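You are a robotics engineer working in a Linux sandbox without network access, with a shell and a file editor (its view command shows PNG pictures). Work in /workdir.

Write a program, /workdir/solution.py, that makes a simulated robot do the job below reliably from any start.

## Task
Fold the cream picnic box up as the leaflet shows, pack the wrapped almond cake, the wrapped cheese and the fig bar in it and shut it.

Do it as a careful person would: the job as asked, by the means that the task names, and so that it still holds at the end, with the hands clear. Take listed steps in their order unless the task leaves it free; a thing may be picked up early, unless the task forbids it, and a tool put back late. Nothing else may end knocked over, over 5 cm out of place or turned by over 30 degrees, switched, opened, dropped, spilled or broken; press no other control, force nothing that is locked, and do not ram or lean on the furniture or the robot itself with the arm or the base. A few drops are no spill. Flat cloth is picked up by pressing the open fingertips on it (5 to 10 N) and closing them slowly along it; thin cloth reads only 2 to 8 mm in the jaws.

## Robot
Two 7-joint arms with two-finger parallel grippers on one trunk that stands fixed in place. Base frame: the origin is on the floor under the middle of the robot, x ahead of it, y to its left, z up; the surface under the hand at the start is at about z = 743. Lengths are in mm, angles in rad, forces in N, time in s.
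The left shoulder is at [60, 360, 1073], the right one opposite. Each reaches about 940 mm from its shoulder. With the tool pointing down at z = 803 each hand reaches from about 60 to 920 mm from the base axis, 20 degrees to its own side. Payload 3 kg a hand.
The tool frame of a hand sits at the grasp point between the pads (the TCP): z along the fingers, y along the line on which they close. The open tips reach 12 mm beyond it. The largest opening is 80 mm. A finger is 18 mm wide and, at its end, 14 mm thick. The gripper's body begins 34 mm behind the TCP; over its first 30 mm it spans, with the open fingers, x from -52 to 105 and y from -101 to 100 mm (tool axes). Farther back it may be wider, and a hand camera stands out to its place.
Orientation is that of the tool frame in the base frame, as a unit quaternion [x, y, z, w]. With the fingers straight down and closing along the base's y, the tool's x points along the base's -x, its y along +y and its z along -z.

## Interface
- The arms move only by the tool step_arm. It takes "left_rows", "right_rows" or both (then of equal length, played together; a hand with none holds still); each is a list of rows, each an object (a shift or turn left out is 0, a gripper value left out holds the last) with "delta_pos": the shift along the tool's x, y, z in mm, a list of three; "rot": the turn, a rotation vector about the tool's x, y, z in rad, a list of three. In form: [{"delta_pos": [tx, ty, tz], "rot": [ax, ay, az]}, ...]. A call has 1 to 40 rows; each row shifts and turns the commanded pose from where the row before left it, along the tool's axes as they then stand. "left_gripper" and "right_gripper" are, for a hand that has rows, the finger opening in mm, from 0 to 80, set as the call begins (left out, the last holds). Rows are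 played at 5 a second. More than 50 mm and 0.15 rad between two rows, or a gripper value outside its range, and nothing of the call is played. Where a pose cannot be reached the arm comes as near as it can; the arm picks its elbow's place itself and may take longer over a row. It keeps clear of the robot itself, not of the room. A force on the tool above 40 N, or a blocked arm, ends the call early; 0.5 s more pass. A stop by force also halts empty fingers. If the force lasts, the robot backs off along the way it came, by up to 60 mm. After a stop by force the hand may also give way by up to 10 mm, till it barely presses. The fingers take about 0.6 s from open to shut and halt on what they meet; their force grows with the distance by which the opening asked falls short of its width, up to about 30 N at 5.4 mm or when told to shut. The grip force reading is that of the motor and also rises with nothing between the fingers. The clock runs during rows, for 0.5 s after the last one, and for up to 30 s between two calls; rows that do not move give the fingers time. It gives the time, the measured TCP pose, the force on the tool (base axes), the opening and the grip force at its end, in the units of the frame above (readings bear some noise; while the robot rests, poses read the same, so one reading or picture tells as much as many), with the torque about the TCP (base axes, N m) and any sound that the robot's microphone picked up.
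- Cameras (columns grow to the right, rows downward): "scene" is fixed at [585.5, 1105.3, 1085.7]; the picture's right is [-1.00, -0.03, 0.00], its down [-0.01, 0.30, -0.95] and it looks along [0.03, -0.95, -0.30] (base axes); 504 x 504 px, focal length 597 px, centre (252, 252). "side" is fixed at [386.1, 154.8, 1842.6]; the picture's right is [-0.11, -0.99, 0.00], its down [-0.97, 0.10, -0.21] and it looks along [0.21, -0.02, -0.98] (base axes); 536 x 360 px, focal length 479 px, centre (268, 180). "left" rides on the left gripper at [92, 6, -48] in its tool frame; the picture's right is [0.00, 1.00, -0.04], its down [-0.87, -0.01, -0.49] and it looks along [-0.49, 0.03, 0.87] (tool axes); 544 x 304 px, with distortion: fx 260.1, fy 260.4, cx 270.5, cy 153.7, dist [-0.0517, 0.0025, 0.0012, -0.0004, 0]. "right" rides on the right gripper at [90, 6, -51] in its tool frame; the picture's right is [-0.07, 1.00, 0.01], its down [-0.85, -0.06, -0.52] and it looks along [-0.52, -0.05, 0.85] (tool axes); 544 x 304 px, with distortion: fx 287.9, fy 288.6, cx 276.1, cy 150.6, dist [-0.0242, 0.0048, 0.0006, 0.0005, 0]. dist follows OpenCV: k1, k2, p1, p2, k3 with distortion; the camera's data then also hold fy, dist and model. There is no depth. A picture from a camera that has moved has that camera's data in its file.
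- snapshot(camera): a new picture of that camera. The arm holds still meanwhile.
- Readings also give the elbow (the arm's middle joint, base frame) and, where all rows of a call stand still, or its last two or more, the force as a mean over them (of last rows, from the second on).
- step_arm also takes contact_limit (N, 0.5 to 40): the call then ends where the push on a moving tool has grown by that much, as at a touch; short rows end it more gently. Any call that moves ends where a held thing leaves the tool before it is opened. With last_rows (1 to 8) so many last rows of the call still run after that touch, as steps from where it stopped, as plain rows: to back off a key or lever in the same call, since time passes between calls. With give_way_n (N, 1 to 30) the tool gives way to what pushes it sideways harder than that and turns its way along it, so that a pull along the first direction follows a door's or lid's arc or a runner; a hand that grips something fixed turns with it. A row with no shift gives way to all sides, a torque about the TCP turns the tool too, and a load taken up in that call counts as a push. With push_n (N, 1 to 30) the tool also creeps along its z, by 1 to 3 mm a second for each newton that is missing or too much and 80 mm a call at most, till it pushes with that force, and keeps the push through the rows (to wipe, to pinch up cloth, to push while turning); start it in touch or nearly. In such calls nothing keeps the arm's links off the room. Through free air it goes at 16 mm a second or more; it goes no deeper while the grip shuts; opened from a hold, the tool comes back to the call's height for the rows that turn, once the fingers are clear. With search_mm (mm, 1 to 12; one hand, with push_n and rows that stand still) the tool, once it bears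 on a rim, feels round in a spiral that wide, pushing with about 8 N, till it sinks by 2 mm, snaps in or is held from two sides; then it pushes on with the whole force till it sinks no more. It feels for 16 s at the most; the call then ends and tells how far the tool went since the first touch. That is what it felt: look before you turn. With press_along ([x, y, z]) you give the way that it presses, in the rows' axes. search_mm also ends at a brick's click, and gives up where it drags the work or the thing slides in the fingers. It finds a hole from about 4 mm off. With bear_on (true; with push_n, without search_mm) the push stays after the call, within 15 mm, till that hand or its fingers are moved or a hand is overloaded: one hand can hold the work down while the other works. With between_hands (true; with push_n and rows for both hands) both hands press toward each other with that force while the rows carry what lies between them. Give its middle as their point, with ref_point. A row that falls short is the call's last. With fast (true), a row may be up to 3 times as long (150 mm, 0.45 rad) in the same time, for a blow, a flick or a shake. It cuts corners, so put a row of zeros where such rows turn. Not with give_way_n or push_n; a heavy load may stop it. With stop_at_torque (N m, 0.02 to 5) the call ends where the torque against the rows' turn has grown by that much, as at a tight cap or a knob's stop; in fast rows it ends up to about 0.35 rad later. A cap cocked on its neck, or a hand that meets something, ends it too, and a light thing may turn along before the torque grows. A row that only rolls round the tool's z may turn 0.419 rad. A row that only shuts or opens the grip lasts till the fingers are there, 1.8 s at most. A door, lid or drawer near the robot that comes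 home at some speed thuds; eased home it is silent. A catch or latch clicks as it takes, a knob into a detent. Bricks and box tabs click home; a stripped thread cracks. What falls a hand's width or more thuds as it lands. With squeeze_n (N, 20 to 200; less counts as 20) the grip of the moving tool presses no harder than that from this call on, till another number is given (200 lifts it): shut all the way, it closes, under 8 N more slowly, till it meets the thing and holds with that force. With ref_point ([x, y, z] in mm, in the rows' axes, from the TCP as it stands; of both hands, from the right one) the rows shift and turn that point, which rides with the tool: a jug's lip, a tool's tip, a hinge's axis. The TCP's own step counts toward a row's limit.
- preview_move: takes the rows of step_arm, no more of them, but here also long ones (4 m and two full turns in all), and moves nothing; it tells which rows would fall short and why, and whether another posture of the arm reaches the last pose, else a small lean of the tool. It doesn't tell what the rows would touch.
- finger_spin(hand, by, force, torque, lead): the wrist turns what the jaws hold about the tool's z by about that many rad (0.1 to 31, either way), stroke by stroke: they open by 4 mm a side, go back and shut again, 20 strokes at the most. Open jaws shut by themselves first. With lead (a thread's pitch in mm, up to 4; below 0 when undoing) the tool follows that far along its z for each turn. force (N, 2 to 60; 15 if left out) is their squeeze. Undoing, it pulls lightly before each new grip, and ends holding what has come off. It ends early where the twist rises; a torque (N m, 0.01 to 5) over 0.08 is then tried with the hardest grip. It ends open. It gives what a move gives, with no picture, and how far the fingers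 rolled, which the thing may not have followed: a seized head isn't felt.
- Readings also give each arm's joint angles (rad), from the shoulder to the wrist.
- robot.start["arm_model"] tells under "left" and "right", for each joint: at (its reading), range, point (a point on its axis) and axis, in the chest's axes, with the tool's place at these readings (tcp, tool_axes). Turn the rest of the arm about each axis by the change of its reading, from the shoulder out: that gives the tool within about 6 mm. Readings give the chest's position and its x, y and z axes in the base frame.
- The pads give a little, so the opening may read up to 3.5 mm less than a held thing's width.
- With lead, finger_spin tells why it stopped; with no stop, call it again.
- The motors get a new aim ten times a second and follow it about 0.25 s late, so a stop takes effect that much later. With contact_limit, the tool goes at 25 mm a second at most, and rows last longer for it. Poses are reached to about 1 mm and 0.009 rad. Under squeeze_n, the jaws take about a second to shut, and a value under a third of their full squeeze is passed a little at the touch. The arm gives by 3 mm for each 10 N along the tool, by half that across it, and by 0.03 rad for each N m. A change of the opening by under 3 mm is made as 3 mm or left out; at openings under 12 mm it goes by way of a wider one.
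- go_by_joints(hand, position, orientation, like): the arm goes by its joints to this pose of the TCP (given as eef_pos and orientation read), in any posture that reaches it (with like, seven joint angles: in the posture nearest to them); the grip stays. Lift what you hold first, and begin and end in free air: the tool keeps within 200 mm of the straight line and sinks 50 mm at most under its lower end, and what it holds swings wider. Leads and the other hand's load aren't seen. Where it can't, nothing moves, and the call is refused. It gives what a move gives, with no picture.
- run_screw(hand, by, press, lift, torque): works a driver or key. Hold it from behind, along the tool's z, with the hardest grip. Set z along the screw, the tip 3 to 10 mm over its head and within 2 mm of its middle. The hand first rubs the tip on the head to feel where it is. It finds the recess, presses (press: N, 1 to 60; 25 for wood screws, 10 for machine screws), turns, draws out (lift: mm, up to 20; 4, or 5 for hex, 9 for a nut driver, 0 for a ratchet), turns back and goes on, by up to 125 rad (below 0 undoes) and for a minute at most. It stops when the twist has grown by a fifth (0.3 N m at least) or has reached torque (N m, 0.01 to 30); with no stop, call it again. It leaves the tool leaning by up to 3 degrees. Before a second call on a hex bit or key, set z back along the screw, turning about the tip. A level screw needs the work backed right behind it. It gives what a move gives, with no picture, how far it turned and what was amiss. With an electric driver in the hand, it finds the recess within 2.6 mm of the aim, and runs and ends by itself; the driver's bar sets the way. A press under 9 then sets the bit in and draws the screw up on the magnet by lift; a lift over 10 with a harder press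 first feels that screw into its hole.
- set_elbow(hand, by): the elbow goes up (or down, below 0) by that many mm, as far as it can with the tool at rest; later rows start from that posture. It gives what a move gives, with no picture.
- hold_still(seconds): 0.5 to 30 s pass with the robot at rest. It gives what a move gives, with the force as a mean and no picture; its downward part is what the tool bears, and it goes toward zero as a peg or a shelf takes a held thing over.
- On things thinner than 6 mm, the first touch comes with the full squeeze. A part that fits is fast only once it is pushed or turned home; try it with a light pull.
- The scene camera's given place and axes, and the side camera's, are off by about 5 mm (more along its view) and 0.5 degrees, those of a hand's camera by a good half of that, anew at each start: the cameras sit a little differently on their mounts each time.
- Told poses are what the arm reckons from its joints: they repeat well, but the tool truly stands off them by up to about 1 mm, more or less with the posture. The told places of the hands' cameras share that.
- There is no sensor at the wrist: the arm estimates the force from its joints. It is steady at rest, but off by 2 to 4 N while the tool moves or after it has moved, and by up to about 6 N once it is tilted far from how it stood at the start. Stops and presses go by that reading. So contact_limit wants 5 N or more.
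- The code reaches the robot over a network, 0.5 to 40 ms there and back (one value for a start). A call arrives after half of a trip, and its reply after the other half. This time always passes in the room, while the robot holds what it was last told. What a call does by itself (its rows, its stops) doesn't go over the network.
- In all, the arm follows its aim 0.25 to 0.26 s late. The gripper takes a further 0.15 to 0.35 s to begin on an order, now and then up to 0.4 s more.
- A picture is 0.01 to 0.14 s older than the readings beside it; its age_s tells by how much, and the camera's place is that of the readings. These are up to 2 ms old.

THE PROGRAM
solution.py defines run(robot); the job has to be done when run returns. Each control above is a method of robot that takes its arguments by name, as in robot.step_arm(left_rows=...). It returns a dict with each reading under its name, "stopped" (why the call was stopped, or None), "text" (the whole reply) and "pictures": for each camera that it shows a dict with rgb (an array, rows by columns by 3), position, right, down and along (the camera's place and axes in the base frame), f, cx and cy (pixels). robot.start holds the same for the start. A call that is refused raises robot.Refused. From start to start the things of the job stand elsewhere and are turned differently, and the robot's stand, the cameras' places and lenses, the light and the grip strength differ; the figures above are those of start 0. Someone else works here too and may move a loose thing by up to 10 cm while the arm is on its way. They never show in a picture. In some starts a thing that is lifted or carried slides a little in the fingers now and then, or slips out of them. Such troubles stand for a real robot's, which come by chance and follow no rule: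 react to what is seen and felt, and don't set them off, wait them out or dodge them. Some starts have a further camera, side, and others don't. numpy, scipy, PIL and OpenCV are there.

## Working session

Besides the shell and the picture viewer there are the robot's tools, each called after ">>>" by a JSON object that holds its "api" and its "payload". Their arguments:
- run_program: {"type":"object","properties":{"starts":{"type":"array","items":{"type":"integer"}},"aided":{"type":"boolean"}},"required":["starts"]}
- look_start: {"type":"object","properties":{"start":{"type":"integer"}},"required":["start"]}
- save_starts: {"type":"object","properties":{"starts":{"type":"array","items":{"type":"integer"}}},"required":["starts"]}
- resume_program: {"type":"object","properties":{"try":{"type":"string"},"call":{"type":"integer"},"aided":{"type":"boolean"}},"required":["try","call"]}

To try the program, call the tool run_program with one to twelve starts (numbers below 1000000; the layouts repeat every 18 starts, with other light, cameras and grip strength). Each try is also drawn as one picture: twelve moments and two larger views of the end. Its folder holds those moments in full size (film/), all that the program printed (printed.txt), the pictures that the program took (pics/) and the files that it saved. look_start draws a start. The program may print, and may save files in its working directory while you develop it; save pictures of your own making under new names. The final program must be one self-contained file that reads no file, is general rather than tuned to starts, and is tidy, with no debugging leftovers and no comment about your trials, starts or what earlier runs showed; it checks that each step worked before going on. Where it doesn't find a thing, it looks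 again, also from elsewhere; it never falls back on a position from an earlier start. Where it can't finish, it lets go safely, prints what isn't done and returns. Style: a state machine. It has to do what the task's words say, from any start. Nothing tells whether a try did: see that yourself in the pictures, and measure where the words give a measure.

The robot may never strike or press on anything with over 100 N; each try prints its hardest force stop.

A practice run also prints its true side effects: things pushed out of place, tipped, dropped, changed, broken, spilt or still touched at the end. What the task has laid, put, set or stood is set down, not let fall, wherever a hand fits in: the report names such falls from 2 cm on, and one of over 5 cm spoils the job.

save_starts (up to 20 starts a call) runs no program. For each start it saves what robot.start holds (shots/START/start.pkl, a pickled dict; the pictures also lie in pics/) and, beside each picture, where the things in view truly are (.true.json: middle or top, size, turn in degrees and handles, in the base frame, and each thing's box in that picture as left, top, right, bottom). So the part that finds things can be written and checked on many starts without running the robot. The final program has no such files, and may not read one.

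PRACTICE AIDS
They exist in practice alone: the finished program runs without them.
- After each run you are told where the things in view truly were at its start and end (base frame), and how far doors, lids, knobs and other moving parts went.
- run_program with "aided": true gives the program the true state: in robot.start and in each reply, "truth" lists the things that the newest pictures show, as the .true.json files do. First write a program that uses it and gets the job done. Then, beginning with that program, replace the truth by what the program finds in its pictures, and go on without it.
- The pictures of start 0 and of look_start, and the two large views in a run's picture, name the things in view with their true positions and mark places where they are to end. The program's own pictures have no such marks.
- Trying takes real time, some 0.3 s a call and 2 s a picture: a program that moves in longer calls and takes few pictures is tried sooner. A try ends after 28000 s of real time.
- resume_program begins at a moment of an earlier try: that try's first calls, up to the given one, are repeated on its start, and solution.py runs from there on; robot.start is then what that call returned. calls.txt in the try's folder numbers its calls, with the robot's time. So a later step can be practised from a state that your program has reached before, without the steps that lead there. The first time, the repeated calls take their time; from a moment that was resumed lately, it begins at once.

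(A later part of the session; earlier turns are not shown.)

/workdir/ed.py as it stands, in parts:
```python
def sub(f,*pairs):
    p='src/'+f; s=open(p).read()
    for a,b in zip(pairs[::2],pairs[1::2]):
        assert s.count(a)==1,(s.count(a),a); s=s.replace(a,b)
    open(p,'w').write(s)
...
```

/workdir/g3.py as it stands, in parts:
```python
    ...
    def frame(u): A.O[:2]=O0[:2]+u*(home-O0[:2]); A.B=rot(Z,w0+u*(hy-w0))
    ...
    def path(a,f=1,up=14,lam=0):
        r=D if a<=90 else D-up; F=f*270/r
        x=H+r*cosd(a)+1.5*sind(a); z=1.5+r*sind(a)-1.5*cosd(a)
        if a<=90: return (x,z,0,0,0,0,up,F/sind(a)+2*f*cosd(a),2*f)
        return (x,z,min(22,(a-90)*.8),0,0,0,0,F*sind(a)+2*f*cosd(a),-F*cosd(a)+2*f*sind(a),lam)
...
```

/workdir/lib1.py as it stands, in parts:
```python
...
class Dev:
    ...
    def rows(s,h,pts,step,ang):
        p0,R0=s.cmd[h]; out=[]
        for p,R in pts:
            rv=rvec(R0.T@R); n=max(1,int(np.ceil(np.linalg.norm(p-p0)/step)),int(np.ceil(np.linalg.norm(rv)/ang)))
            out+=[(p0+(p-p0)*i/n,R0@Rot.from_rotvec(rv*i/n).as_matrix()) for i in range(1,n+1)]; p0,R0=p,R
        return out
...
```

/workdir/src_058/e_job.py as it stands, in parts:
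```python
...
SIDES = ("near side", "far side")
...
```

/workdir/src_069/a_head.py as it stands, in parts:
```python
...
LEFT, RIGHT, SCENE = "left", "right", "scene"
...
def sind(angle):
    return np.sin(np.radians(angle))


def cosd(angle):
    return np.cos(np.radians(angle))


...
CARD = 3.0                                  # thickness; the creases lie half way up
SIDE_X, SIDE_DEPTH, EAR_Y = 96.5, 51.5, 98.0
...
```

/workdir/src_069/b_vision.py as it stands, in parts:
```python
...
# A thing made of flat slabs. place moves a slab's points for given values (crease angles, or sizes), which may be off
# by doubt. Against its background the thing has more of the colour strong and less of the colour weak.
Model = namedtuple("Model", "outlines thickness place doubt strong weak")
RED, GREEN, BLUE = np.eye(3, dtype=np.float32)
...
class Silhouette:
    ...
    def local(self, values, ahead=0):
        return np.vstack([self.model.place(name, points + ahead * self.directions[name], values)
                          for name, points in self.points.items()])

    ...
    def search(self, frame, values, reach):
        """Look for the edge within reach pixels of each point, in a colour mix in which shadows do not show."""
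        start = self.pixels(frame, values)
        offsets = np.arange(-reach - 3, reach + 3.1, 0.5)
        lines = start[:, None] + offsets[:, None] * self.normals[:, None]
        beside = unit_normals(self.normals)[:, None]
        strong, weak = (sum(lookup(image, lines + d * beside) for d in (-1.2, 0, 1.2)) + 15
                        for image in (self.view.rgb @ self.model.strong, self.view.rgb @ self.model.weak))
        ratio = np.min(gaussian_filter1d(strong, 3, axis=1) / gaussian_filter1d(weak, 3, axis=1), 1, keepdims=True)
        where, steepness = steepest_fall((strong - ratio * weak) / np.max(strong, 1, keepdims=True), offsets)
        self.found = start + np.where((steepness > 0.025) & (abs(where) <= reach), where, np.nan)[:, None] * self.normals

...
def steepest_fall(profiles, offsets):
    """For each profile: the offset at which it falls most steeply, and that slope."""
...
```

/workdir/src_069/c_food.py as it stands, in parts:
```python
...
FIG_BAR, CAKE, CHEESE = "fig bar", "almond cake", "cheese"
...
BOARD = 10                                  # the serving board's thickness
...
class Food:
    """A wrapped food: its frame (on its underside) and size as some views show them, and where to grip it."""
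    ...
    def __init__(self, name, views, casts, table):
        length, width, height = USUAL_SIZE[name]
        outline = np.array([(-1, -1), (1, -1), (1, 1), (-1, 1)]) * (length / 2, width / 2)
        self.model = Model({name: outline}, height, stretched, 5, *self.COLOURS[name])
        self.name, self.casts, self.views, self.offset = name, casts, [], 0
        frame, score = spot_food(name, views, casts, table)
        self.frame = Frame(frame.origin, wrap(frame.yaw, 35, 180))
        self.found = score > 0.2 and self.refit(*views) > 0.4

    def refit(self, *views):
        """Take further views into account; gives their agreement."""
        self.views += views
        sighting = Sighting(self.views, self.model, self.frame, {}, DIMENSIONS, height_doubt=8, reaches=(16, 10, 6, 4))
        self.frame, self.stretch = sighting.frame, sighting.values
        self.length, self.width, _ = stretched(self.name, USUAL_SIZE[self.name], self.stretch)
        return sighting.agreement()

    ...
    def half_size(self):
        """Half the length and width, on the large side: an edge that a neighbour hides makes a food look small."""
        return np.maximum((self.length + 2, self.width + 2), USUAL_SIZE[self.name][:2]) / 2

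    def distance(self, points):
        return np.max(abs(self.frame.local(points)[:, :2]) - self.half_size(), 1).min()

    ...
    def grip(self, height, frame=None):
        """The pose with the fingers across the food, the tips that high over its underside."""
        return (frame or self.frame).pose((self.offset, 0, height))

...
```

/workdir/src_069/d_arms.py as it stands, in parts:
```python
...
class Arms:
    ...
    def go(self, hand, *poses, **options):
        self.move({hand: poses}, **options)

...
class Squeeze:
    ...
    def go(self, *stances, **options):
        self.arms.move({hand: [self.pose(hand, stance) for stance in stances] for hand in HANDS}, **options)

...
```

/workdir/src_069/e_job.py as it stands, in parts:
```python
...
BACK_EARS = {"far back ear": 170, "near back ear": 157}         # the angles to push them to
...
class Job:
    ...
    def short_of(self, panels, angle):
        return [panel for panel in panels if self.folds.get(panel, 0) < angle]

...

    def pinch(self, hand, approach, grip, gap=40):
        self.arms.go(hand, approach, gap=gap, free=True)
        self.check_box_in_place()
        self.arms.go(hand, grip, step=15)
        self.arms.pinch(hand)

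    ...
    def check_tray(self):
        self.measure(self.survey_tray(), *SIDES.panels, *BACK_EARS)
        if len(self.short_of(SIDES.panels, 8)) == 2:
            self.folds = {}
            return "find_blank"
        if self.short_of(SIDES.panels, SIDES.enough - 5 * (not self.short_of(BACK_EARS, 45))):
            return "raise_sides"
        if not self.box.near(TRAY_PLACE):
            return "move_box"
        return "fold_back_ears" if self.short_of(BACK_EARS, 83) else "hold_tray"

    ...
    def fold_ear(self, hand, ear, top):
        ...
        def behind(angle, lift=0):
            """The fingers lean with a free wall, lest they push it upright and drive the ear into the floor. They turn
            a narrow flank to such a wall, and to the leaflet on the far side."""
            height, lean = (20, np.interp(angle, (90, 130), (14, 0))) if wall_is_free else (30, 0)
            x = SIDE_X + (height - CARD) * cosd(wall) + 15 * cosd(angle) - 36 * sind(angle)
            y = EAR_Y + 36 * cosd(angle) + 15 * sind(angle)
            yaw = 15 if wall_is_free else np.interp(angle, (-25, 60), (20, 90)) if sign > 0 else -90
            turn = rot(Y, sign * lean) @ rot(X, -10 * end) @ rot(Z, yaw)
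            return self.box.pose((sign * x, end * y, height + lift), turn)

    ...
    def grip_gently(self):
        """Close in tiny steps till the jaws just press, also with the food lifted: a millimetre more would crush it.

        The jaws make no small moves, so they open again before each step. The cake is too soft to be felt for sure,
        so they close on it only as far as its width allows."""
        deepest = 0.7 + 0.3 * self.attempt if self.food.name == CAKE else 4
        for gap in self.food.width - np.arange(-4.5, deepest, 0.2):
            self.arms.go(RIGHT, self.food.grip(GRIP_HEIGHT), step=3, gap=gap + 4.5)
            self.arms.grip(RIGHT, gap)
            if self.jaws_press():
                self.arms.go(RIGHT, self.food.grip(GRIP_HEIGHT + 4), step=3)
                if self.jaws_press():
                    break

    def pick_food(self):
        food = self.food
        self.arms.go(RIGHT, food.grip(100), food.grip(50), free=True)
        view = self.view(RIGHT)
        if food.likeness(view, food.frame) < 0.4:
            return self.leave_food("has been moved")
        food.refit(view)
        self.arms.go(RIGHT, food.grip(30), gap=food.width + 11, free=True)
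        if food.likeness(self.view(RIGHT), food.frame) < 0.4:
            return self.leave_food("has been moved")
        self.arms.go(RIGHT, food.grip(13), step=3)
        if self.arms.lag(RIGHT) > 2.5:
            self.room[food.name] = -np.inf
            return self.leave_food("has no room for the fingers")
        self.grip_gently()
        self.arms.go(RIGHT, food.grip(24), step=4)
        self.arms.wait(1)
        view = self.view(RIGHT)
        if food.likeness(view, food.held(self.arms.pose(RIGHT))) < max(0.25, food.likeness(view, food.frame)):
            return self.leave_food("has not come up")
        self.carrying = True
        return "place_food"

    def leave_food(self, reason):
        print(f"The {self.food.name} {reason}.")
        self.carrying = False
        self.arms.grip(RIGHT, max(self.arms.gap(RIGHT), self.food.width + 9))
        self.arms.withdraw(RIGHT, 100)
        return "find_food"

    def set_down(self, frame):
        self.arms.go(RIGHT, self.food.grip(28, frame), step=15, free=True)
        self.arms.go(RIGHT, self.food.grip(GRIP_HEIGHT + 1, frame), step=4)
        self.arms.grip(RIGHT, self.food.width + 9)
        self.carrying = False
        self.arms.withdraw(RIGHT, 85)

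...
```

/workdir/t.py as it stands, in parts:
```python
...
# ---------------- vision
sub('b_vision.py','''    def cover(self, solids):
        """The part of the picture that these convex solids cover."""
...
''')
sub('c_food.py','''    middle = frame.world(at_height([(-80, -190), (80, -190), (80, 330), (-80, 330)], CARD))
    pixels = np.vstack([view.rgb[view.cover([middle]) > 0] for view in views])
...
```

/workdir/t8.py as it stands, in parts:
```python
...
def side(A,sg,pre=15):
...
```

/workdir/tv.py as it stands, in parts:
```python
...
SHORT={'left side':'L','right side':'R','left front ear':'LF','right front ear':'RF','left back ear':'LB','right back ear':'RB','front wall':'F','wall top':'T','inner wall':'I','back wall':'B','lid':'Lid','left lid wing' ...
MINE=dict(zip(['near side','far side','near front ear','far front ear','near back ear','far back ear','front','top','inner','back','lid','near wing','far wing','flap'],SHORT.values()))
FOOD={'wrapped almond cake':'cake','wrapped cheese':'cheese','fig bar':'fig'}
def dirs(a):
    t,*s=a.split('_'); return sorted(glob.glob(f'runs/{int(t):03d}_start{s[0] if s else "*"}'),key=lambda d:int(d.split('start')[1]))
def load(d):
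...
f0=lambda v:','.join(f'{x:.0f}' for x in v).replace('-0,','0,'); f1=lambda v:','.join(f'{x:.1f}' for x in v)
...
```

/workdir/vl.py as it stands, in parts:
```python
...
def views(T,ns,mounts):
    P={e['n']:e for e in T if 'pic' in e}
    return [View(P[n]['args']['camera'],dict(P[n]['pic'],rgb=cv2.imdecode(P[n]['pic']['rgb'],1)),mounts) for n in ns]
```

View /workdir/v/a.png

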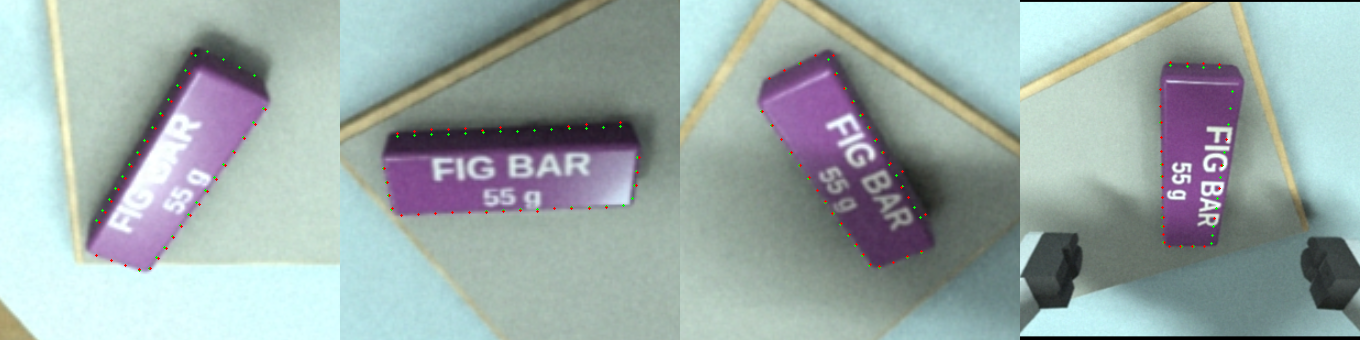

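```bash
cd /workdir && cat > fb.py <<'EOF'
from vl import *
import json,os
NM={'fig bar':'fig bar','almond cake':'wrapped almond cake','cheese':'wrapped cheese'}
def true(layout,name):
    for s in os.listdir('shots'):
        if int(s)%18==layout:
            for f in glob.glob(f'shots/{s}/pics/*.true.json'):
                j=json.load(open(f))
                for t in (j if isinstance(j,list) else j.get('things',j)):
                    if t['name']==NM[name]: return t
if not os.path.exists('v/fb.pkl') or len(sys.argv)>1:
    C=[]
    for a in sys.argv[1:]:
        for d in dirs(a):
            T=load(d); seen=set()
            for e in T:
                if e['kind']=='food' and len(e['views'])>3 and e['name'] not in seen:
                    seen.add(e['name']); C.append((d[14:],{k:v for k,v in e.items() if k!='W'},[{k:x[k] for k in('n','args','pic')} for x in T if 'pic' in x and x['n'] in e['views']],true(int(d[14:])%18,e['name'])))
    pickle.dump(C,open('v/fb.pkl','wb'))
R={}
for s,e,T,t in pickle.load(open('v/fb.pkl','rb')):
    if t is None: continue
    V=views(T,e['views'],e['mounts']); f=Food(e['name'],V[:3],e['casts'],t['centre'][2]-t['size'][2]/2-BOARD); a=f.refit(V[3])
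    c=f.frame.local(np.array(t['centre'])-(0,0,t['size'][2]/2))
    if abs(c).max()<15: R.setdefault(e['name'],[]).append((f.width-t['size'][1],*c,a))
for k,v in R.items():
    v=np.array(v); print(k,len(v),'dw',f1(np.percentile(v[:,0],[0,10,50,90,100])),'|c|max',f1(abs(v[:,1:4]).max(0)),'a',f0(100*np.percentile(v[:,4],[0,10,50])))
EOF
python3 fb.py 63 64 65 69; python3 - <<'EOF'
from ed import *
sub('b_vision.py','''        where, steepness = steepest_fall((strong - ratio * weak) / np.max(strong, 1, keepdims=True), offsets)
''','''        colour = (strong - ratio * weak) / np.max(strong, 1, keepdims=True)
        if self.model.lettered:
            colour = np.maximum.accumulate(colour[:, ::-1], 1)[:, ::-1]
        where, steepness = steepest_fall(colour, offsets)
''','''# by doubt. Against its background the thing has more of the colour strong and less of the colour weak.
Model = namedtuple("Model", "outlines thickness place doubt strong weak")''','''# by doubt. Against its background the thing has more of the colour strong and less of the colour weak, but for the
# places where it is lettered.
Model = namedtuple("Model", "outlines thickness place doubt strong weak lettered", defaults=[False])''')
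sub('c_food.py','''5, *self.COLOURS[name])''','''5, *self.COLOURS[name], lettered=True)''')
EOF
python3 fb.py
```

```text
fig bar 29 dw -4.4,-1.8,-1.2,-0.8,-0.5 |c|max 2.6,1.5,3.3 a 68,73,83
almond cake 28 dw -2.2,-1.6,-1.1,-0.4,-0.0 |c|max 1.4,1.3,1.8 a 68,91,97
cheese 28 dw -2.1,-1.7,-1.1,-0.6,-0.1 |c|max 1.1,1.8,3.3 a 77,87,96
fig bar 29 dw -2.0,-1.8,-1.2,-0.8,-0.6 |c|max 2.5,1.5,3.3 a 68,73,83
almond cake 28 dw -2.2,-1.6,-1.1,-0.4,-0.0 |c|max 1.4,1.3,1.9 a 68,91,97
cheese 28 dw -2.1,-1.7,-1.1,-0.6,-0.1 |c|max 1.1,1.8,3.3 a 74,87,96
```

```bash
cd /workdir && python3 - <<'EOF'
from ed import *
sub('c_food.py','''    def distance(self, points):''','''    def loose_gap(self):
        return 2 * self.half_size()[1] + 9

    def distance(self, points):''')
sub('e_job.py','''        deepest = 0.7 + 0.3 * self.attempt if self.food.name == CAKE else 4
        for gap in self.food.width - np.arange(-4.5, deepest, 0.2):
''','''        deepest = 0.7 + 0.3 * self.attempt if self.food.name == CAKE else 4
        for gap in np.arange(self.food.loose_gap() - 6, self.food.width - deepest, -0.2):
''','gap=food.width + 11, free=True','gap=food.loose_gap(), free=True',
'max(self.arms.gap(RIGHT), self.food.width + 9)','max(self.arms.gap(RIGHT), self.food.loose_gap())',
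'self.arms.grip(RIGHT, self.food.width + 9)','self.arms.grip(RIGHT, self.arms.gap(RIGHT) + 8)')
EOF
cat > x5.py <<'EOF'

def HOOK(s,name,k,st):
    if name=='step_arm' and st and st[0][0]=='fold_ear' and len(k.get('right_rows',[]))>15 and 'right_gripper' not in k and not s.__dict__.get('busy'):
        s.busy=True; rows=k['right_rows']
        for i in range(0,len(rows)-2,2): s.step_arm(right_rows=rows[i:i+2])
        return dict(right_rows=rows[i+2:])
EOF
python3 mk.py @69_4001:fold_front_ears stop=check_front +x5.py
```

```text
runs/069_start4001 call 79
1555 lines
```

>>> {"api": "resume_program", "payload": {"try": "069_start4001", "call": 79, "aided": true}}

```text
start 4001: the program ran to its end; ended at 189 s after 19 calls; force stops 0; side effects: wj box right side is still touched; picture: runs/070_start4001/film.png
truly, at the start (base frame, mm): cream picnic box middle [572.0, 84.0, 740.0], turned 5.0 degrees; wrapped almond cake middle [694.0, -378.0, 759.0], turned 104.0 degrees; cream picnic box inside top [572.0, 85.0, 741.0], turned 5.0 degrees; wrapped cheese middle [599.0, -372.0, 758.0], turned -83.0 degrees; fig bar middle [537.0, -355.0, 758.0], turned 90.0 degrees; cream picnic box back wall middle [561.0, 210.0, 740.0], turned to -0.0 degrees (shut 90.0, open 0.0); cream picnic box right side middle [694.0, 94.0, 740.0], turned to 0.0 degrees (shut 90.0, open 0.0); cream picnic box left side middle [450.0, 73.0, 740.0], turned to 0.0 degrees (shut 90.0, open 0.0); cream picnic box right back ear middle [682.0, 220.0, 740.0], turned to 0.0 degrees (shut 90.0, open 0.0); cream picnic box front wall middle [583.0, -43.0, 740.0], turned to -0.0 degrees (shut 90.0, open 0.0); picnic serving board middle [618.0, -367.0, 744.0], turned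 -88.0 degrees; cream picnic box left back ear middle [439.0, 199.0, 740.0], turned to 0.0 degrees (shut 90.0, open 0.0); cream picnic box wall top middle [586.0, -72.0, 740.0], turned to -0.0 degrees (shut 90.0, open 0.0); cream picnic box right front ear middle [705.0, -33.0, 740.0], turned to -0.0 degrees (shut 90.0, open 0.0); cream picnic box left front ear middle [462.0, -54.0, 740.0], turned to -0.0 degrees (shut 90.0, open 0.0); cream picnic box inner wall middle [588.0, -100.0, 740.0], turned to 0.0 degrees (shut 90.0, open 0.0)
truly, at the end (base frame, mm): cream picnic box middle [497.0, 303.0, 740.0], turned 4.0 degrees; wrapped almond cake middle [694.0, -378.0, 759.0], turned 104.0 degrees; cream picnic box inside top [496.0, 305.0, 741.0], turned 4.0 degrees; wrapped cheese middle [599.0, -372.0, 758.0], turned -83.0 degrees; fig bar middle [537.0, -355.0, 758.0], turned 90.0 degrees; cream picnic box right back ear middle [563.0, 403.0, 770.0], turned to 96.5 degrees (shut 90.0, open 0.0); cream picnic box right side middle [597.0, 310.0, 765.0], turned to 79.7 degrees (shut 90.0, open 0.0); cream picnic box right front ear middle [577.0, 202.0, 770.0], turned to 73.5 degrees (shut 90.0, open 0.0); cream picnic box back wall middle [488.0, 430.0, 740.0], turned to 0.0 degrees (shut 90.0, open 0.0); cream picnic box front wall middle [505.0, 176.0, 740.0], turned to 0.0 degrees (shut 90.0, open 0.0); cream picnic box wall top middle [508.0, 147.0, 740.0], turned to -0.0 degrees (shut 90.0, open 0.0); cream picnic box inner wall middle [510.0, 119.0, 740.0], turned to -0.0 degrees (shut 90.0, open 0.0); cream picnic box left front ear middle [425.0, 192.0, 774.0], turned to 74.5 degrees (shut 90.0, open 0.0); cream picnic box left back ear middle [411.0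, 395.0, 774.0], turned to 90.5 degrees (shut 90.0, open 0.0); cream picnic box right lid wing middle [591.0, 563.0, 740.0], turned to 0.2 degrees (shut 90.0, open 0.0); cream picnic box lid middle [479.0, 552.0, 740.0], turned to -0.0 degrees (shut 90.0, open 0.0)
truly, parts that move: cream picnic box back wall turns from 90 (shut) to 0 (open) degrees: -0 at the start, -1.5 to 1.5 on the way, 0 at the end; cream picnic box right side turns from 90 (shut) to 0 (open) degrees: 0 at the start, 0 to 133.8 on the way, 79.7 at the end; cream picnic box left side turns from 90 (shut) to 0 (open) degrees: 0 at the start, 0 to 130.5 on the way, 69.5 at the end; cream picnic box right back ear turns from 90 (shut) to 0 (open) degrees: 0 at the start, 0 to 166.7 on the way, 96.5 at the end; cream picnic box front wall turns from 90 (shut) to 0 (open) degrees: -0 at the start, -0 to 0.6 on the way, 0 at the end; cream picnic box left back ear turns from 90 (shut) to 0 (open) degrees: 0 at the start, 0 to 157.4 on the way, 90.5 at the end; cream picnic box wall top turns from 90 (shut) to 0 (open) degrees: -0 at the start, -0 to -0 on the way, -0 at the end; cream picnic box right front ear turns from 90 (shut) to 0 (open) degrees: -0 at the start, -0.3 to 128.7 on the way, 73.5 at the end
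```

```bash
cd /workdir && python3 tv.py 70 79 96
```

```text
80 fold_e:1061 R(-132,-122,90.0)F(1,0,0)g0.0>0.0/22.4 L=75 R=80 LB=91 RB=96 box=498,303,738,4/0 cake=694,-378,759/104/0 cheese=599,-372,758/-83/0 fig=537,-355,758/90/0
81 fold_e:1062 R(-132,-122,55.2)F(-1,0,-0)
82 fold_e:1062 R(-133,-122,20.2)F(-1,0,1)
83 fold_e:1062 R(-125,-129,20.4)F(-1,0,0)
84 fold_e:1062 R(-116,-134,20.4)F(-1,0,0)
85 fold_e:1062 R(-105,-137,20.6)F(-1,1,0) LF=9
86 fold_e:1062 R(-96,-137,19.8)F(-2,0,0) L=77 LF=16 box=499,302,738,5/0
87 fold_e:1062 R(-86,-133,20.6)F(-3,0,0) L=81 R=81 LF=41 box=500,301,739,5/1
88 fold_e:1062 R(-77,-127,20.2)F(-3,-1,0) L=87 LF=67 box=499,302,739,5/1
89 fold_e:1062 R(-70,-120,20.7)F(-1,-2,1) L=92 R=80 LF=84 box=498,304,738,4/0
90 fold_e:1062 R(-64,-111,21.2)F(-2,-3,2) LF=101 LB=90 box=497,305,738,3/0
91 fold_e:1062 R(-63,-100,21.1)F(0,-2,2) L=86 LF=120 box=496,306,738,3/0
92 fold_e:1062 R(-64,-90,20.6)F(-1,-1,1) L=76 LF=130 box=496,305,738,3/0
93 fold_e:1064
94 fold_e:1065 R(-84,-133,100.2)F(-1,-1,-0) L=70 LF=74 box=496,304,738,4/0
95 fold_e:1061 R(132,-122,100.3)F(-1,1,0)g0.0>0.0/22.9 box=496,303,738,4/0
96 fold_e:1062 R(62,-90,30.3)F(0,-2,1) RF=129 box=496,304,738,4/0
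```

```bash
cd /workdir && python3 - <<'EOF'
from ed import *
sub('e_job.py','''            """The fingers lean with a free wall, lest they push it upright and drive the ear into the floor. They turn
            a narrow flank to such a wall, and to the leaflet on the far side."""
            height, lean = (20, np.interp(angle, (90, 130), (14, 0))) if wall_is_free else (30, 0)
            x = SIDE_X + (height - CARD) * cosd(wall) + 15 * cosd(angle) - 36 * sind(angle)
            y = EAR_Y + 36 * cosd(angle) + 15 * sind(angle)
            yaw = 15 if wall_is_free else np.interp(angle, (-25, 60), (20, 90)) if sign > 0 else -90
''','''            """The fingers lean with a free wall and slide toward it, lest they push it upright and drive the ear into
            the floor. They turn a narrow flank to such a wall, and to the leaflet on the far side."""
            if wall_is_free:
                height, yaw = 20, 15
                reach, lean = np.interp(angle, (40, 90), (40, 33)), np.interp(angle, (90, 130), (14, 0))
            else:
                height, yaw = 30, np.interp(angle, (-25, 60), (20, 90)) if sign > 0 else -90
                reach, lean = 36, 0
            x = SIDE_X + (height - CARD) * cosd(wall) + 15 * cosd(angle) - reach * sind(angle)
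            y = EAR_Y + reach * cosd(angle) + 15 * sind(angle)
''')
EOF
sed -i "s/len(k.get('right_rows',\[\]))>15/len(k.get('right_rows',[]))>8/" x5.py
python3 mk.py @69_4001:fold_front_ears stop=check_front +x5.py
```

```text
runs/069_start4001 call 79
1559 lines
```

>>> {"api": "resume_program", "payload": {"try": "069_start4001", "call": 79, "aided": true}}

```text
start 4001: the program ran to its end; ended at 188 s after 19 calls; force stops 0; side effects: wj box right side is still touched; picture: runs/071_start4001/film.png
truly, at the start (base frame, mm): cream picnic box middle [572.0, 84.0, 740.0], turned 5.0 degrees; wrapped almond cake middle [694.0, -378.0, 759.0], turned 104.0 degrees; cream picnic box inside top [572.0, 85.0, 741.0], turned 5.0 degrees; wrapped cheese middle [599.0, -372.0, 758.0], turned -83.0 degrees; fig bar middle [537.0, -355.0, 758.0], turned 90.0 degrees; cream picnic box back wall middle [561.0, 210.0, 740.0], turned to -0.0 degrees (shut 90.0, open 0.0); cream picnic box right side middle [694.0, 94.0, 740.0], turned to 0.0 degrees (shut 90.0, open 0.0); cream picnic box left side middle [450.0, 73.0, 740.0], turned to 0.0 degrees (shut 90.0, open 0.0); cream picnic box right back ear middle [682.0, 220.0, 740.0], turned to 0.0 degrees (shut 90.0, open 0.0); cream picnic box front wall middle [583.0, -43.0, 740.0], turned to -0.0 degrees (shut 90.0, open 0.0); picnic serving board middle [618.0, -367.0, 744.0], turned -88.0 degrees; cream picnic box left back ear middle [439.0, 199.0, 740.0], turned to 0.0 degrees (shut 90.0, open 0.0); cream picnic box wall top middle [586.0, -72.0, 740.0], turned to -0.0 degrees (shut 90.0, open 0.0); cream picnic box right front ear middle [705.0, -33.0, 740.0], turned to -0.0 degrees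 (shut 90.0, open 0.0); cream picnic box left front ear middle [462.0, -54.0, 740.0], turned to -0.0 degrees (shut 90.0, open 0.0); cream picnic box inner wall middle [588.0, -100.0, 740.0], turned to 0.0 degrees (shut 90.0, open 0.0)
truly, at the end (base frame, mm): cream picnic box middle [497.0, 303.0, 740.0], turned 4.0 degrees; wrapped almond cake middle [694.0, -378.0, 759.0], turned 104.0 degrees; cream picnic box inside top [497.0, 305.0, 741.0], turned 4.0 degrees; wrapped cheese middle [599.0, -372.0, 758.0], turned -83.0 degrees; fig bar middle [537.0, -355.0, 758.0], turned 90.0 degrees; cream picnic box right back ear middle [563.0, 403.0, 770.0], turned to 96.5 degrees (shut 90.0, open 0.0); cream picnic box right side middle [597.0, 310.0, 765.0], turned to 79.7 degrees (shut 90.0, open 0.0); cream picnic box right front ear middle [577.0, 202.0, 770.0], turned to 73.8 degrees (shut 90.0, open 0.0); cream picnic box back wall middle [488.0, 430.0, 740.0], turned to 0.0 degrees (shut 90.0, open 0.0); cream picnic box front wall middle [506.0, 176.0, 740.0], turned to 0.0 degrees (shut 90.0, open 0.0); cream picnic box wall top middle [508.0, 147.0, 740.0], turned to -0.0 degrees (shut 90.0, open 0.0); cream picnic box inner wall middle [510.0, 119.0, 740.0], turned to -0.0 degrees (shut 90.0, open 0.0); cream picnic box left front ear middle [425.0, 192.0, 774.0], turned to 74.3 degrees (shut 90.0, open 0.0); cream picnic box left back ear middle [411.0, 395.0, 774.0], turned to 90.5 degrees (shut 90.0, open 0.0); cream picnic box right lid wing middle [591.0, 563.0, 740.0], turned to 0.1 degrees (shut 90.0, open 0.0); cream picnic box lid middle [479.0, 552.0, 740.0], turned to -0.0 degrees (shut 90.0, open 0.0)
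truly, parts that move: cream picnic box back wall turns from 90 (shut) to 0 (open) degrees: -0 at the start, -0 to -0 on the way, 0 at the end; cream picnic box right side turns from 90 (shut) to 0 (open) degrees: 0 at the start, 0 to 80.3 on the way, 79.7 at the end; cream picnic box left side turns from 90 (shut) to 0 (open) degrees: 0 at the start, 0 to 90.4 on the way, 68.7 at the end; cream picnic box right back ear turns from 90 (shut) to 0 (open) degrees: 0 at the start, 0 to 96.5 on the way, 96.5 at the end; cream picnic box front wall turns from 90 (shut) to 0 (open) degrees: -0 at the start, -0 to 0.1 on the way, 0 at the end; cream picnic box left back ear turns from 90 (shut) to 0 (open) degrees: 0 at the start, 0 to 90.6 on the way, 90.5 at the end; cream picnic box wall top turns from 90 (shut) to 0 (open) degrees: -0 at the start, -0 to -0 on the way, -0 at the end; cream picnic box right front ear turns from 90 (shut) to 0 (open) degrees: -0 at the start, -0.3 to 129.6 on the way, 73.8 at the end
```

```bash
cd /workdir && python3 tv.py 71 84 100
```

```text
84 fold_e:1066 R(-115,-138,19.5)F(-1,0,-0)
85 fold_e:1066 R(-104,-140,19.8)F(-1,1,0) LF=9
86 fold_e:1066 R(-93,-139,19.3)F(-3,0,0) L=77 LF=21 box=499,302,738,5/0
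87 fold_e:1066 R(-83,-135,19.9)F(-3,0,0) L=80 LF=46
88 fold_e:1066 R(-75,-128,19.5)F(-2,0,0) L=86 LF=68 box=498,303,738,4/0
89 fold_e:1066 R(-70,-119,20.2)F(-1,-1,1) L=89 LF=88
90 fold_e:1066 R(-67,-111,20.8)F(-2,-5,2) L=90 LF=101 box=496,305,738,3/0
91 fold_e:1066 R(-65,-101,20.6)F(-1,-1,1) L=82 LF=121 LB=90 box=496,306,738,3/0
92 fold_e:1066 R(-65,-90,20.0)F(-1,-1,-0) L=76 LF=131 box=496,305,738,3/0
93 fold_e:1068 LF=130
94 fold_e:1069 R(-82,-134,99.7)F(-1,0,0) L=69 LF=74 box=497,304,738,4/0
95 fold_e:1065 R(132,-121,99.7)F(0,1,0)g0.0>0.0/22.1 box=497,303,738,4/0
96 fold_e:1066 R(64,-90,30.5)F(-1,-2,0) RF=130 box=496,304,738,4/0
97 fold_e:1068 RF=129
98 fold_e:1069 R(84,-133,110.7)F(-1,-1,1) RF=74 box=497,303,738,4/0
```

```bash
cd /workdir && python3 - <<'EOF'
from ed import *
sub('e_job.py','''                height, yaw = 20, 15
                reach, lean = np.interp(angle, (40, 90), (40, 33)), np.interp(angle, (90, 130), (14, 0))
''','''                height, yaw = 15, 15
                reach, lean = np.interp(angle, (55, 100), (42, 32)), np.interp(angle, (105, 140), (14, 0))
''')
EOF
python3 mk.py @69_4001:fold_front_ears stop=check_front +x5.py
```

```text
runs/069_start4001 call 79
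1559 lines
```

>>> {"api": "resume_program", "payload": {"try": "069_start4001", "call": 79, "aided": true}}

```text
start 4001: the program ran to its end; ended at 189 s after 19 calls; force stops 0; side effects: wj box right side is still touched; picture: runs/072_start4001/film.png
truly, at the start (base frame, mm): cream picnic box middle [572.0, 84.0, 740.0], turned 5.0 degrees; wrapped almond cake middle [694.0, -378.0, 759.0], turned 104.0 degrees; cream picnic box inside top [572.0, 85.0, 741.0], turned 5.0 degrees; wrapped cheese middle [599.0, -372.0, 758.0], turned -83.0 degrees; fig bar middle [537.0, -355.0, 758.0], turned 90.0 degrees; cream picnic box back wall middle [561.0, 210.0, 740.0], turned to -0.0 degrees (shut 90.0, open 0.0); cream picnic box right side middle [694.0, 94.0, 740.0], turned to 0.0 degrees (shut 90.0, open 0.0); cream picnic box left side middle [450.0, 73.0, 740.0], turned to 0.0 degrees (shut 90.0, open 0.0); cream picnic box right back ear middle [682.0, 220.0, 740.0], turned to 0.0 degrees (shut 90.0, open 0.0); cream picnic box front wall middle [583.0, -43.0, 740.0], turned to -0.0 degrees (shut 90.0, open 0.0); picnic serving board middle [618.0, -367.0, 744.0], turned -88.0 degrees; cream picnic box left back ear middle [439.0, 199.0, 740.0], turned to 0.0 degrees (shut 90.0, open 0.0); cream picnic box wall top middle [586.0, -72.0, 740.0], turned to -0.0 degrees (shut 90.0, open 0.0); cream picnic box right front ear middle [705.0, -33.0, 740.0], turned to -0.0 degrees (shut 90.0, open 0.0); cream picnic box left front ear middle [462.0, -54.0, 740.0], turned to -0.0 degrees (shut 90.0, open 0.0); cream picnic box inner wall middle [588.0, -100.0, 740.0], turned to 0.0 degrees (shut 90.0, open 0.0)
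truly, at the end (base frame, mm): cream picnic box middle [497.0, 303.0, 740.0], turned 4.0 degrees; wrapped almond cake middle [694.0, -378.0, 759.0], turned 104.0 degrees; cream picnic box inside top [497.0, 305.0, 741.0], turned 4.0 degrees; wrapped cheese middle [599.0, -372.0, 758.0], turned -83.0 degrees; fig bar middle [537.0, -355.0, 758.0], turned 90.0 degrees; cream picnic box right back ear middle [563.0, 403.0, 770.0], turned to 96.5 degrees (shut 90.0, open 0.0); cream picnic box right side middle [598.0, 310.0, 765.0], turned to 79.8 degrees (shut 90.0, open 0.0); cream picnic box right front ear middle [578.0, 202.0, 770.0], turned to 73.6 degrees (shut 90.0, open 0.0); cream picnic box back wall middle [488.0, 430.0, 740.0], turned to 0.0 degrees (shut 90.0, open 0.0); cream picnic box front wall middle [506.0, 176.0, 740.0], turned to 0.0 degrees (shut 90.0, open 0.0); cream picnic box wall top middle [508.0, 147.0, 740.0], turned to -0.0 degrees (shut 90.0, open 0.0); cream picnic box inner wall middle [510.0, 119.0, 740.0], turned to -0.0 degrees (shut 90.0, open 0.0); cream picnic box left front ear middle [424.0, 191.0, 775.0], turned to 74.4 degrees (shut 90.0, open 0.0); cream picnic box left back ear middle [410.0, 395.0, 775.0], turned to 90.5 degrees (shut 90.0, open 0.0); cream picnic box right lid wing middle [591.0, 563.0, 740.0], turned to 0.1 degrees (shut 90.0, open 0.0); cream picnic box lid middle [479.0, 552.0, 740.0], turned to -0.0 degrees (shut 90.0, open 0.0)
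truly, parts that move: cream picnic box back wall turns from 90 (shut) to 0 (open) degrees: -0 at the start, -0 to -0 on the way, 0 at the end; cream picnic box right side turns from 90 (shut) to 0 (open) degrees: 0 at the start, 0 to 80.4 on the way, 79.8 at the end; cream picnic box left side turns from 90 (shut) to 0 (open) degrees: 0 at the start, 0 to 90.1 on the way, 66.8 at the end; cream picnic box right back ear turns from 90 (shut) to 0 (open) degrees: 0 at the start, 0 to 96.5 on the way, 96.5 at the end; cream picnic box front wall turns from 90 (shut) to 0 (open) degrees: -0 at the start, -0 to 0.1 on the way, 0 at the end; cream picnic box left back ear turns from 90 (shut) to 0 (open) degrees: 0 at the start, 0 to 90.6 on the way, 90.5 at the end; cream picnic box wall top turns from 90 (shut) to 0 (open) degrees: -0 at the start, -0 to -0 on the way, -0 at the end; cream picnic box right front ear turns from 90 (shut) to 0 (open) degrees: -0 at the start, -0.3 to 129.5 on the way, 73.6 at the end
```

```bash
cd /workdir && python3 tv.py 72 84 94; python3 tv.py 69_4009 raise_wings; cat sv.py
```

```text
84 fold_e:1066 R(-114,-140,15.5)F(-1,0,0)
85 fold_e:1066 R(-102,-143,14.7)F(-1,1,0) LF=9 box=498,302,738,4/0
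86 fold_e:1066 R(-90,-142,15.2)F(-2,0,1) L=78 LF=20 box=499,302,738,5/0
87 fold_e:1066 R(-79,-138,15.6)F(-2,0,1) L=82 LF=46
88 fold_e:1066 R(-70,-131,15.4)F(-1,-1,0) L=89 LF=65 box=498,303,738,4/0
89 fold_e:1066 R(-66,-120,15.7)F(-1,-1,1) L=90 LF=91 box=497,303,738,4/0
90 fold_e:1066 R(-65,-111,15.7)F(-1,-3,0) L=87 LF=107 box=496,305,738,3/0
91 fold_e:1066 R(-64,-102,15.4)F(0,-1,0) L=75 LF=119 LB=90
92 fold_e:1066 R(-64,-92,15.5)F(-1,-1,0) L=70 LF=130 box=496,304,738,4/0
93 fold_e:1068
94 fold_e:1069 R(-77,-137,94.8)F(0,0,1) L=67 LF=74 box=497,303,738,4/0
202 raise_:1272 L(150,193,231.7)F(0,-1,2)
203 raise_:1273 L(157,209,128.5)F(2,0,-0)g70.0>69.8/0.0
204 raise_:1273 R(-158,208,129.2)F(0,-2,1)g70.0>70.1/0.0
206 raise_:1275 L(157,237,71.2)F(1,-1,1) R(-158,237,72.2)F(0,0,0)
207 raise_:1275 L(133,235,74.3)F(4,-1,1) R(-134,235,75.5)F(-4,-2,1)
208 raise_:1275 L(134,253,10.4)F(4,-2,2) R(-133,255,11.7)F(-5,-2,2)
209 raise_:1277 L(101,254,26.6)F(5,0,5) R(-101,255,26.1)F(-7,-1,1)
210 raise_:1277 L(82,254,5.6)F(9,-1,0) R(-82,255,10.0)F(-8,-1,7)
211 raise_:1277 L(82,253,5.6)F(9,-1,0) R(-82,255,10.0)F(-8,-1,7)
212 raise_:1277 L(95,254,22.8)F(0,-1,-1) R(-94,255,24.3)F(-1,-2,1)
213 raise_:1278 L(95,231,80.1)F(2,-1,-1) R(-95,232,82.0)F(-1,0,1)
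214 raise_:1279 L(150,189,177.9)F(0,-1,0) R(-149,190,179.1)F(0,-1,-1)
221 raise_:1272 L(151,219,220.7)F(-1,-1,-0)
222 raise_:1273 L(146,218,127.0)F(0,0,-1)g70.0>69.8/0.1
223 raise_:1273 R(-127,225,112.6)F(0,-1,-0)g70.0>70.1/0.0
225 raise_:1275 L(147,241,65.3)F(1,-1,-0) R(-128,245,50.6)F(-1,-2,0)
226 raise_:1275 L(121,237,71.1)F(3,-2,1) R(-103,245,55.4)F(-4,1,-0)
227 raise_:1275 L(122,254,22.1)F(2,-1,1) R(-102,255,5.4)F(-2,-1,-0)
228 raise_:1277 L(101,254,27.6)F(6,0,0) R(-101,255,5.5)F(-8,0,-1)
229 raise_:1277 L(77,253,10.1)F(4,-3,2) R(-102,255,5.6)F(-6,0,-1)
230 raise_:1277
231 raise_:1277 L(93,253,26.4)F(1,-2,-0) R(-102,255,5.7)F(-2,0,0)
232 raise_:1278 L(92,240,69.1)F(1,-2,-1) R(-102,246,49.9)F(-1,-1,-0)
233 raise_:1279 L(148,210,168.7)F(0,-1,-1) R(-149,210,169.2)F(-1,-1,-1)
from tv import *
for d in dirs(sys.argv[1]):
    T=load(d); C=[e for e in T if e['kind']=='call' and e['name']!='snapshot']
    for i,e in enumerate(C):
        if e['stack'][0][0]==sys.argv[2] and e['name']=='hold_still':
            o=[d[5:]]; a,b=('R','L') if 'sides' in sys.argv[2] else ('RW','LW')
            o.append(f"rest {C[i-5]['W'][a]:.0f}/{C[i-5]['W'][b]:.0f}")
            for c in (C[i-2],e):
                W=c['W']; l=c['last']; B=Rot.from_euler('z',c['box'][1],degrees=True).as_matrix()
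                P=[(np.array(l[h+'_eef_pos'])+Rot.from_quat(l[h+'_orientation']).apply((s*8.6,0,12))-c['box'][0])@B for h,s in(('left',1),('right',-1))]
                F=[np.array(l[h+'_ft_force'])@B for h in('left','right')]
                o.append(f"| {W[a]:.0f}/{W[b]:.0f} dx{((W['box'][:3]-c['box'][0])@B)[0]:.0f} "+' '.join(f"({p[0]:.0f},{p[2]:.0f})F{f[0]:.0f},{f[2]:.0f}" for p,f in zip(P,F)))
            print(*o)
```

```bash
cd /workdir && python3 - <<'EOF'
from ed import *
sub('e_job.py','''                height, yaw = 15, 15
                reach, lean = np.interp(angle, (55, 100), (42, 32)), np.interp(angle, (105, 140), (14, 0))
''','''                height, yaw = 18, 15
                reach, lean = np.interp(angle, (15, 90), (52, 29)), np.interp(angle, (95, 135), (14, 0))
''')
EOF
python3 mk.py @69_4001:fold_front_ears stop=check_front +x5.py
```

```text
runs/069_start4001 call 79
1559 lines
```

>>> {"api": "resume_program", "payload": {"try": "069_start4001", "call": 79, "aided": true}}

```text
start 4001: the program ran to its end; ended at 188 s after 19 calls; force stops 0; side effects: wj box right side is still touched; picture: runs/073_start4001/film.png
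truly, at the start (base frame, mm): cream picnic box middle [572.0, 84.0, 740.0], turned 5.0 degrees; wrapped almond cake middle [694.0, -378.0, 759.0], turned 104.0 degrees; cream picnic box inside top [572.0, 85.0, 741.0], turned 5.0 degrees; wrapped cheese middle [599.0, -372.0, 758.0], turned -83.0 degrees; fig bar middle [537.0, -355.0, 758.0], turned 90.0 degrees; cream picnic box back wall middle [561.0, 210.0, 740.0], turned to -0.0 degrees (shut 90.0, open 0.0); cream picnic box right side middle [694.0, 94.0, 740.0], turned to 0.0 degrees (shut 90.0, open 0.0); cream picnic box left side middle [450.0, 73.0, 740.0], turned to 0.0 degrees (shut 90.0, open 0.0); cream picnic box right back ear middle [682.0, 220.0, 740.0], turned to 0.0 degrees (shut 90.0, open 0.0); cream picnic box front wall middle [583.0, -43.0, 740.0], turned to -0.0 degrees (shut 90.0, open 0.0); picnic serving board middle [618.0, -367.0, 744.0], turned -88.0 degrees; cream picnic box left back ear middle [439.0, 199.0, 740.0], turned to 0.0 degrees (shut 90.0, open 0.0); cream picnic box wall top middle [586.0, -72.0, 740.0], turned to -0.0 degrees (shut 90.0, open 0.0); cream picnic box right front ear middle [705.0, -33.0, 740.0], turned to -0.0 degrees (shut 90.0, open 0.0); cream picnic box left front ear middle [462.0, -54.0, 740.0], turned to -0.0 degrees (shut 90.0, open 0.0); cream picnic box inner wall middle [588.0, -100.0, 740.0], turned to 0.0 degrees (shut 90.0, open 0.0)
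truly, at the end (base frame, mm): cream picnic box middle [497.0, 303.0, 740.0], turned 4.0 degrees; wrapped almond cake middle [694.0, -378.0, 759.0], turned 104.0 degrees; cream picnic box inside top [497.0, 305.0, 741.0], turned 4.0 degrees; wrapped cheese middle [599.0, -372.0, 758.0], turned -83.0 degrees; fig bar middle [537.0, -355.0, 758.0], turned 90.0 degrees; cream picnic box right back ear middle [563.0, 403.0, 770.0], turned to 96.5 degrees (shut 90.0, open 0.0); cream picnic box right side middle [598.0, 311.0, 765.0], turned to 79.7 degrees (shut 90.0, open 0.0); cream picnic box right front ear middle [578.0, 202.0, 770.0], turned to 72.7 degrees (shut 90.0, open 0.0); cream picnic box back wall middle [488.0, 430.0, 740.0], turned to 0.0 degrees (shut 90.0, open 0.0); cream picnic box front wall middle [506.0, 176.0, 740.0], turned to 0.0 degrees (shut 90.0, open 0.0); cream picnic box wall top middle [508.0, 147.0, 740.0], turned to -0.0 degrees (shut 90.0, open 0.0); cream picnic box inner wall middle [510.0, 119.0, 740.0], turned to -0.0 degrees (shut 90.0, open 0.0); cream picnic box left front ear middle [424.0, 192.0, 775.0], turned to 74.5 degrees (shut 90.0, open 0.0); cream picnic box left back ear middle [410.0, 395.0, 775.0], turned to 90.5 degrees (shut 90.0, open 0.0); cream picnic box right lid wing middle [591.0, 563.0, 740.0], turned to 0.1 degrees (shut 90.0, open 0.0); cream picnic box lid middle [479.0, 552.0, 740.0], turned to -0.0 degrees (shut 90.0, open 0.0)
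truly, parts that move: cream picnic box back wall turns from 90 (shut) to 0 (open) degrees: -0 at the start, -0 to -0 on the way, 0 at the end; cream picnic box right side turns from 90 (shut) to 0 (open) degrees: 0 at the start, 0 to 80 on the way, 79.7 at the end; cream picnic box left side turns from 90 (shut) to 0 (open) degrees: 0 at the start, 0 to 81.8 on the way, 66.4 at the end; cream picnic box right back ear turns from 90 (shut) to 0 (open) degrees: 0 at the start, 0 to 96.5 on the way, 96.5 at the end; cream picnic box front wall turns from 90 (shut) to 0 (open) degrees: -0 at the start, -0 to 0.1 on the way, 0 at the end; cream picnic box left back ear turns from 90 (shut) to 0 (open) degrees: 0 at the start, 0 to 90.6 on the way, 90.5 at the end; cream picnic box wall top turns from 90 (shut) to 0 (open) degrees: -0 at the start, -0 to -0 on the way, -0 at the end; cream picnic box right front ear turns from 90 (shut) to 0 (open) degrees: -0 at the start, -0.3 to 128 on the way, 72.7 at the end
```

```bash
cd /workdir && python3 tv.py 73 82 95
```

```text
82 fold_e:1066 R(-140,-135,17.7)F(0,0,0)
83 fold_e:1066 R(-129,-144,17.6)F(-1,0,0)
84 fold_e:1066 R(-115,-150,17.5)F(-1,0,-0)
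85 fold_e:1066 R(-101,-152,17.7)F(-1,1,-0) LF=9
86 fold_e:1066 R(-89,-146,16.9)F(-2,0,1) L=77 LF=24
87 fold_e:1066 R(-80,-137,17.8)F(-1,-1,0) L=80 LF=48 box=497,304,738,4/0
88 fold_e:1066 R(-75,-128,17.4)F(-1,-1,1) L=81 LF=71
89 fold_e:1066 R(-72,-119,17.9)F(-1,-1,1) L=82 LF=92
90 fold_e:1066 R(-71,-111,17.4)F(-1,-2,-1) LF=107 box=496,305,738,3/0
91 fold_e:1066 R(-68,-102,17.5)F(-1,-1,0) L=76 LF=120 LB=90 box=496,306,738,3/0
92 fold_e:1066 R(-69,-94,17.2)F(0,-1,-0) L=72 LF=130 box=496,305,738,3/0
93 fold_e:1068
94 fold_e:1069 R(-79,-135,98.1)F(-1,0,-0) L=66 LF=74 box=497,304,738,4/0
95 fold_e:1065 R(131,-121,99.6)F(0,1,0)g0.0>0.0/22.3 box=497,303,738,4/0
```

```bash
cd /workdir && python3 - <<'EOF'
from ed import *
sub('e_job.py','''        if self.short_of(SIDES.panels, SIDES.enough - 5 * (not self.short_of(BACK_EARS, 45))):''',
'''        if self.short_of(SIDES.panels, SIDES.enough) and len(self.short_of(BACK_EARS, 30)) == 2:''',
'''    def pinch(self, hand, approach, grip, gap=40):
        self.arms.go(hand, approach, gap=gap, free=True)''','''    def pinch(self, hand, approach, grip):
        self.arms.go(hand, approach, gap=54, free=True)''')
from tv import *
for a in ('64','65','69'):
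  for d in dirs(a):
    T=load(d); C=[e for e in T if e['kind']=='call' and e['name']!='snapshot']; S=[e for e in T if e['kind']=='sight' and 'far wing' in e['loose']]
    for i,e in enumerate(C):
        if e['stack'][0][0]=='raise_wings' and e['name']=='hold_still':
            o=[d[14:]]; s0=[s for s in S if s['n']<e['n']][-1]; s1=[s for s in S if s['n']>e['n']][0]
            for c in (C[i-3],C[i-2],e):
                l=c['last']; B=Rot.from_euler('z',c['box'][1],degrees=True).as_matrix()
                P=[(np.array(l[h+'_eef_pos'])+Rot.from_quat(l[h+'_orientation']).apply((s*8.6,0,12))-c['box'][0])@B for h,s in(('left',1),('right',-1))]
                F=[np.array(l[h+'_ft_force'])@B for h in('left','right')]
                o.append('|'+' '.join(f"{abs(p[0]):.1f},{p[2]:.0f}F{abs(f[0]):.0f},{f[2]:.0f}" for p,f in zip(P,F)))
            print(*o[:1],*o[2:],*[f"({s['folds']['far wing']:.0f},{s['folds']['near wing']:.0f})" for s in (s0,s1)],f"dx{((s1['box'][0]-s0['box'][0])@B)[0]:.0f}"); break
EOF
```

```text
188 |91.5,25F7,0 93.3,25F9,-2 |71.4,12F4,3 72.9,12F8,4 (34,31) (92,88) dx5
201 |92.4,22F9,0 91.8,23F10,2 |73.1,10F4,6 73.6,12F2,8 (35,36) (92,89) dx-0
202 |92.2,22F9,0 92.5,21F8,1 |74.9,10F5,6 74.9,10F1,7 (37,37) (91,91) dx2
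203 |92.2,25F10,1 92.5,25F8,-0 |71.6,12F3,6 71.3,14F0,7 (34,33) (90,88) dx-0
214 |91.9,22F7,2 91.9,23F10,-1 |73.1,10F4,5 73.7,11F3,3 (35,34) (94,88) dx1
215 |93.1,24F9,-2 92.4,24F8,1 |73.5,10F5,7 72.5,13F1,8 (37,33) (89,88) dx2
3006 |92.4,26F9,11 91.9,23F7,1 |72.7,10F6,6 73.9,10F7,7 (34,34) (92,90) dx2
3007 |91.6,26F5,8 91.6,26F8,3 |73.4,9F9,2 74.6,13F9,8 (35,34) (46,98) dx-19
3008 |92.2,29F4,4 91.4,30F7,4 |70.1,11F8,0 70.7,14F6,8 (36,27) (42,91) dx-35
3012 |92.2,25F7,1 91.8,25F8,1 |72.0,11F5,3 72.8,12F6,5 (33,32) (90,88) dx-1
3013 |92.2,23F8,1 92.3,24F6,0 |73.3,10F5,2 72.2,13F2,6 (33,33) (91,89) dx1
3015 |92.5,27F8,3 91.1,26F7,1 |71.8,12F5,2 71.7,13F4,7 (34,32) (92,89) dx1
3017 |93.1,24F9,2 92.6,26F8,-0 |71.9,10F5,5 71.4,12F3,6 (34,31) (93,94) dx0
3023 |91.7,24F8,1 91.9,24F6,-0 |73.0,10F4,4 72.8,12F3,5 (34,34) (93,89) dx1
4001 |92.8,26F9,2 91.4,28F7,1 |71.5,12F4,6 70.3,15F2,7 (32,31) (91,85) dx-1
4002 |92.9,25F9,0 92.0,26F9,1 |71.6,11F5,4 71.1,12F6,8 (35,31) (90,89) dx1
4003 |91.9,23F7,1 92.5,23F8,-2 |73.3,10F4,6 73.7,11F3,6 (34,35) (92,90) dx2
4005 |93.1,24F8,3 91.8,24F10,-0 |73.1,11F5,5 72.6,11F3,7 (36,34) (90,90) dx-0
4006 |92.7,27F5,5 92.8,26F6,1 |71.1,12F3,5 71.5,13F1,6 (31,30) (93,88) dx2
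4007 |92.5,25F12,-0 93.0,24F7,-1 |72.1,12F4,7 72.9,13F2,6 (34,33) (90,88) dx-1
4009 |92.4,27F5,5 92.7,26F7,1 |74.2,8F9,0 73.8,13F8,7 (33,32) (52,101) dx-13
4010 |91.8,25F8,1 92.6,24F7,0 |71.9,12F7,5 72.0,11F3,6 (35,32) (88,91) dx2
```

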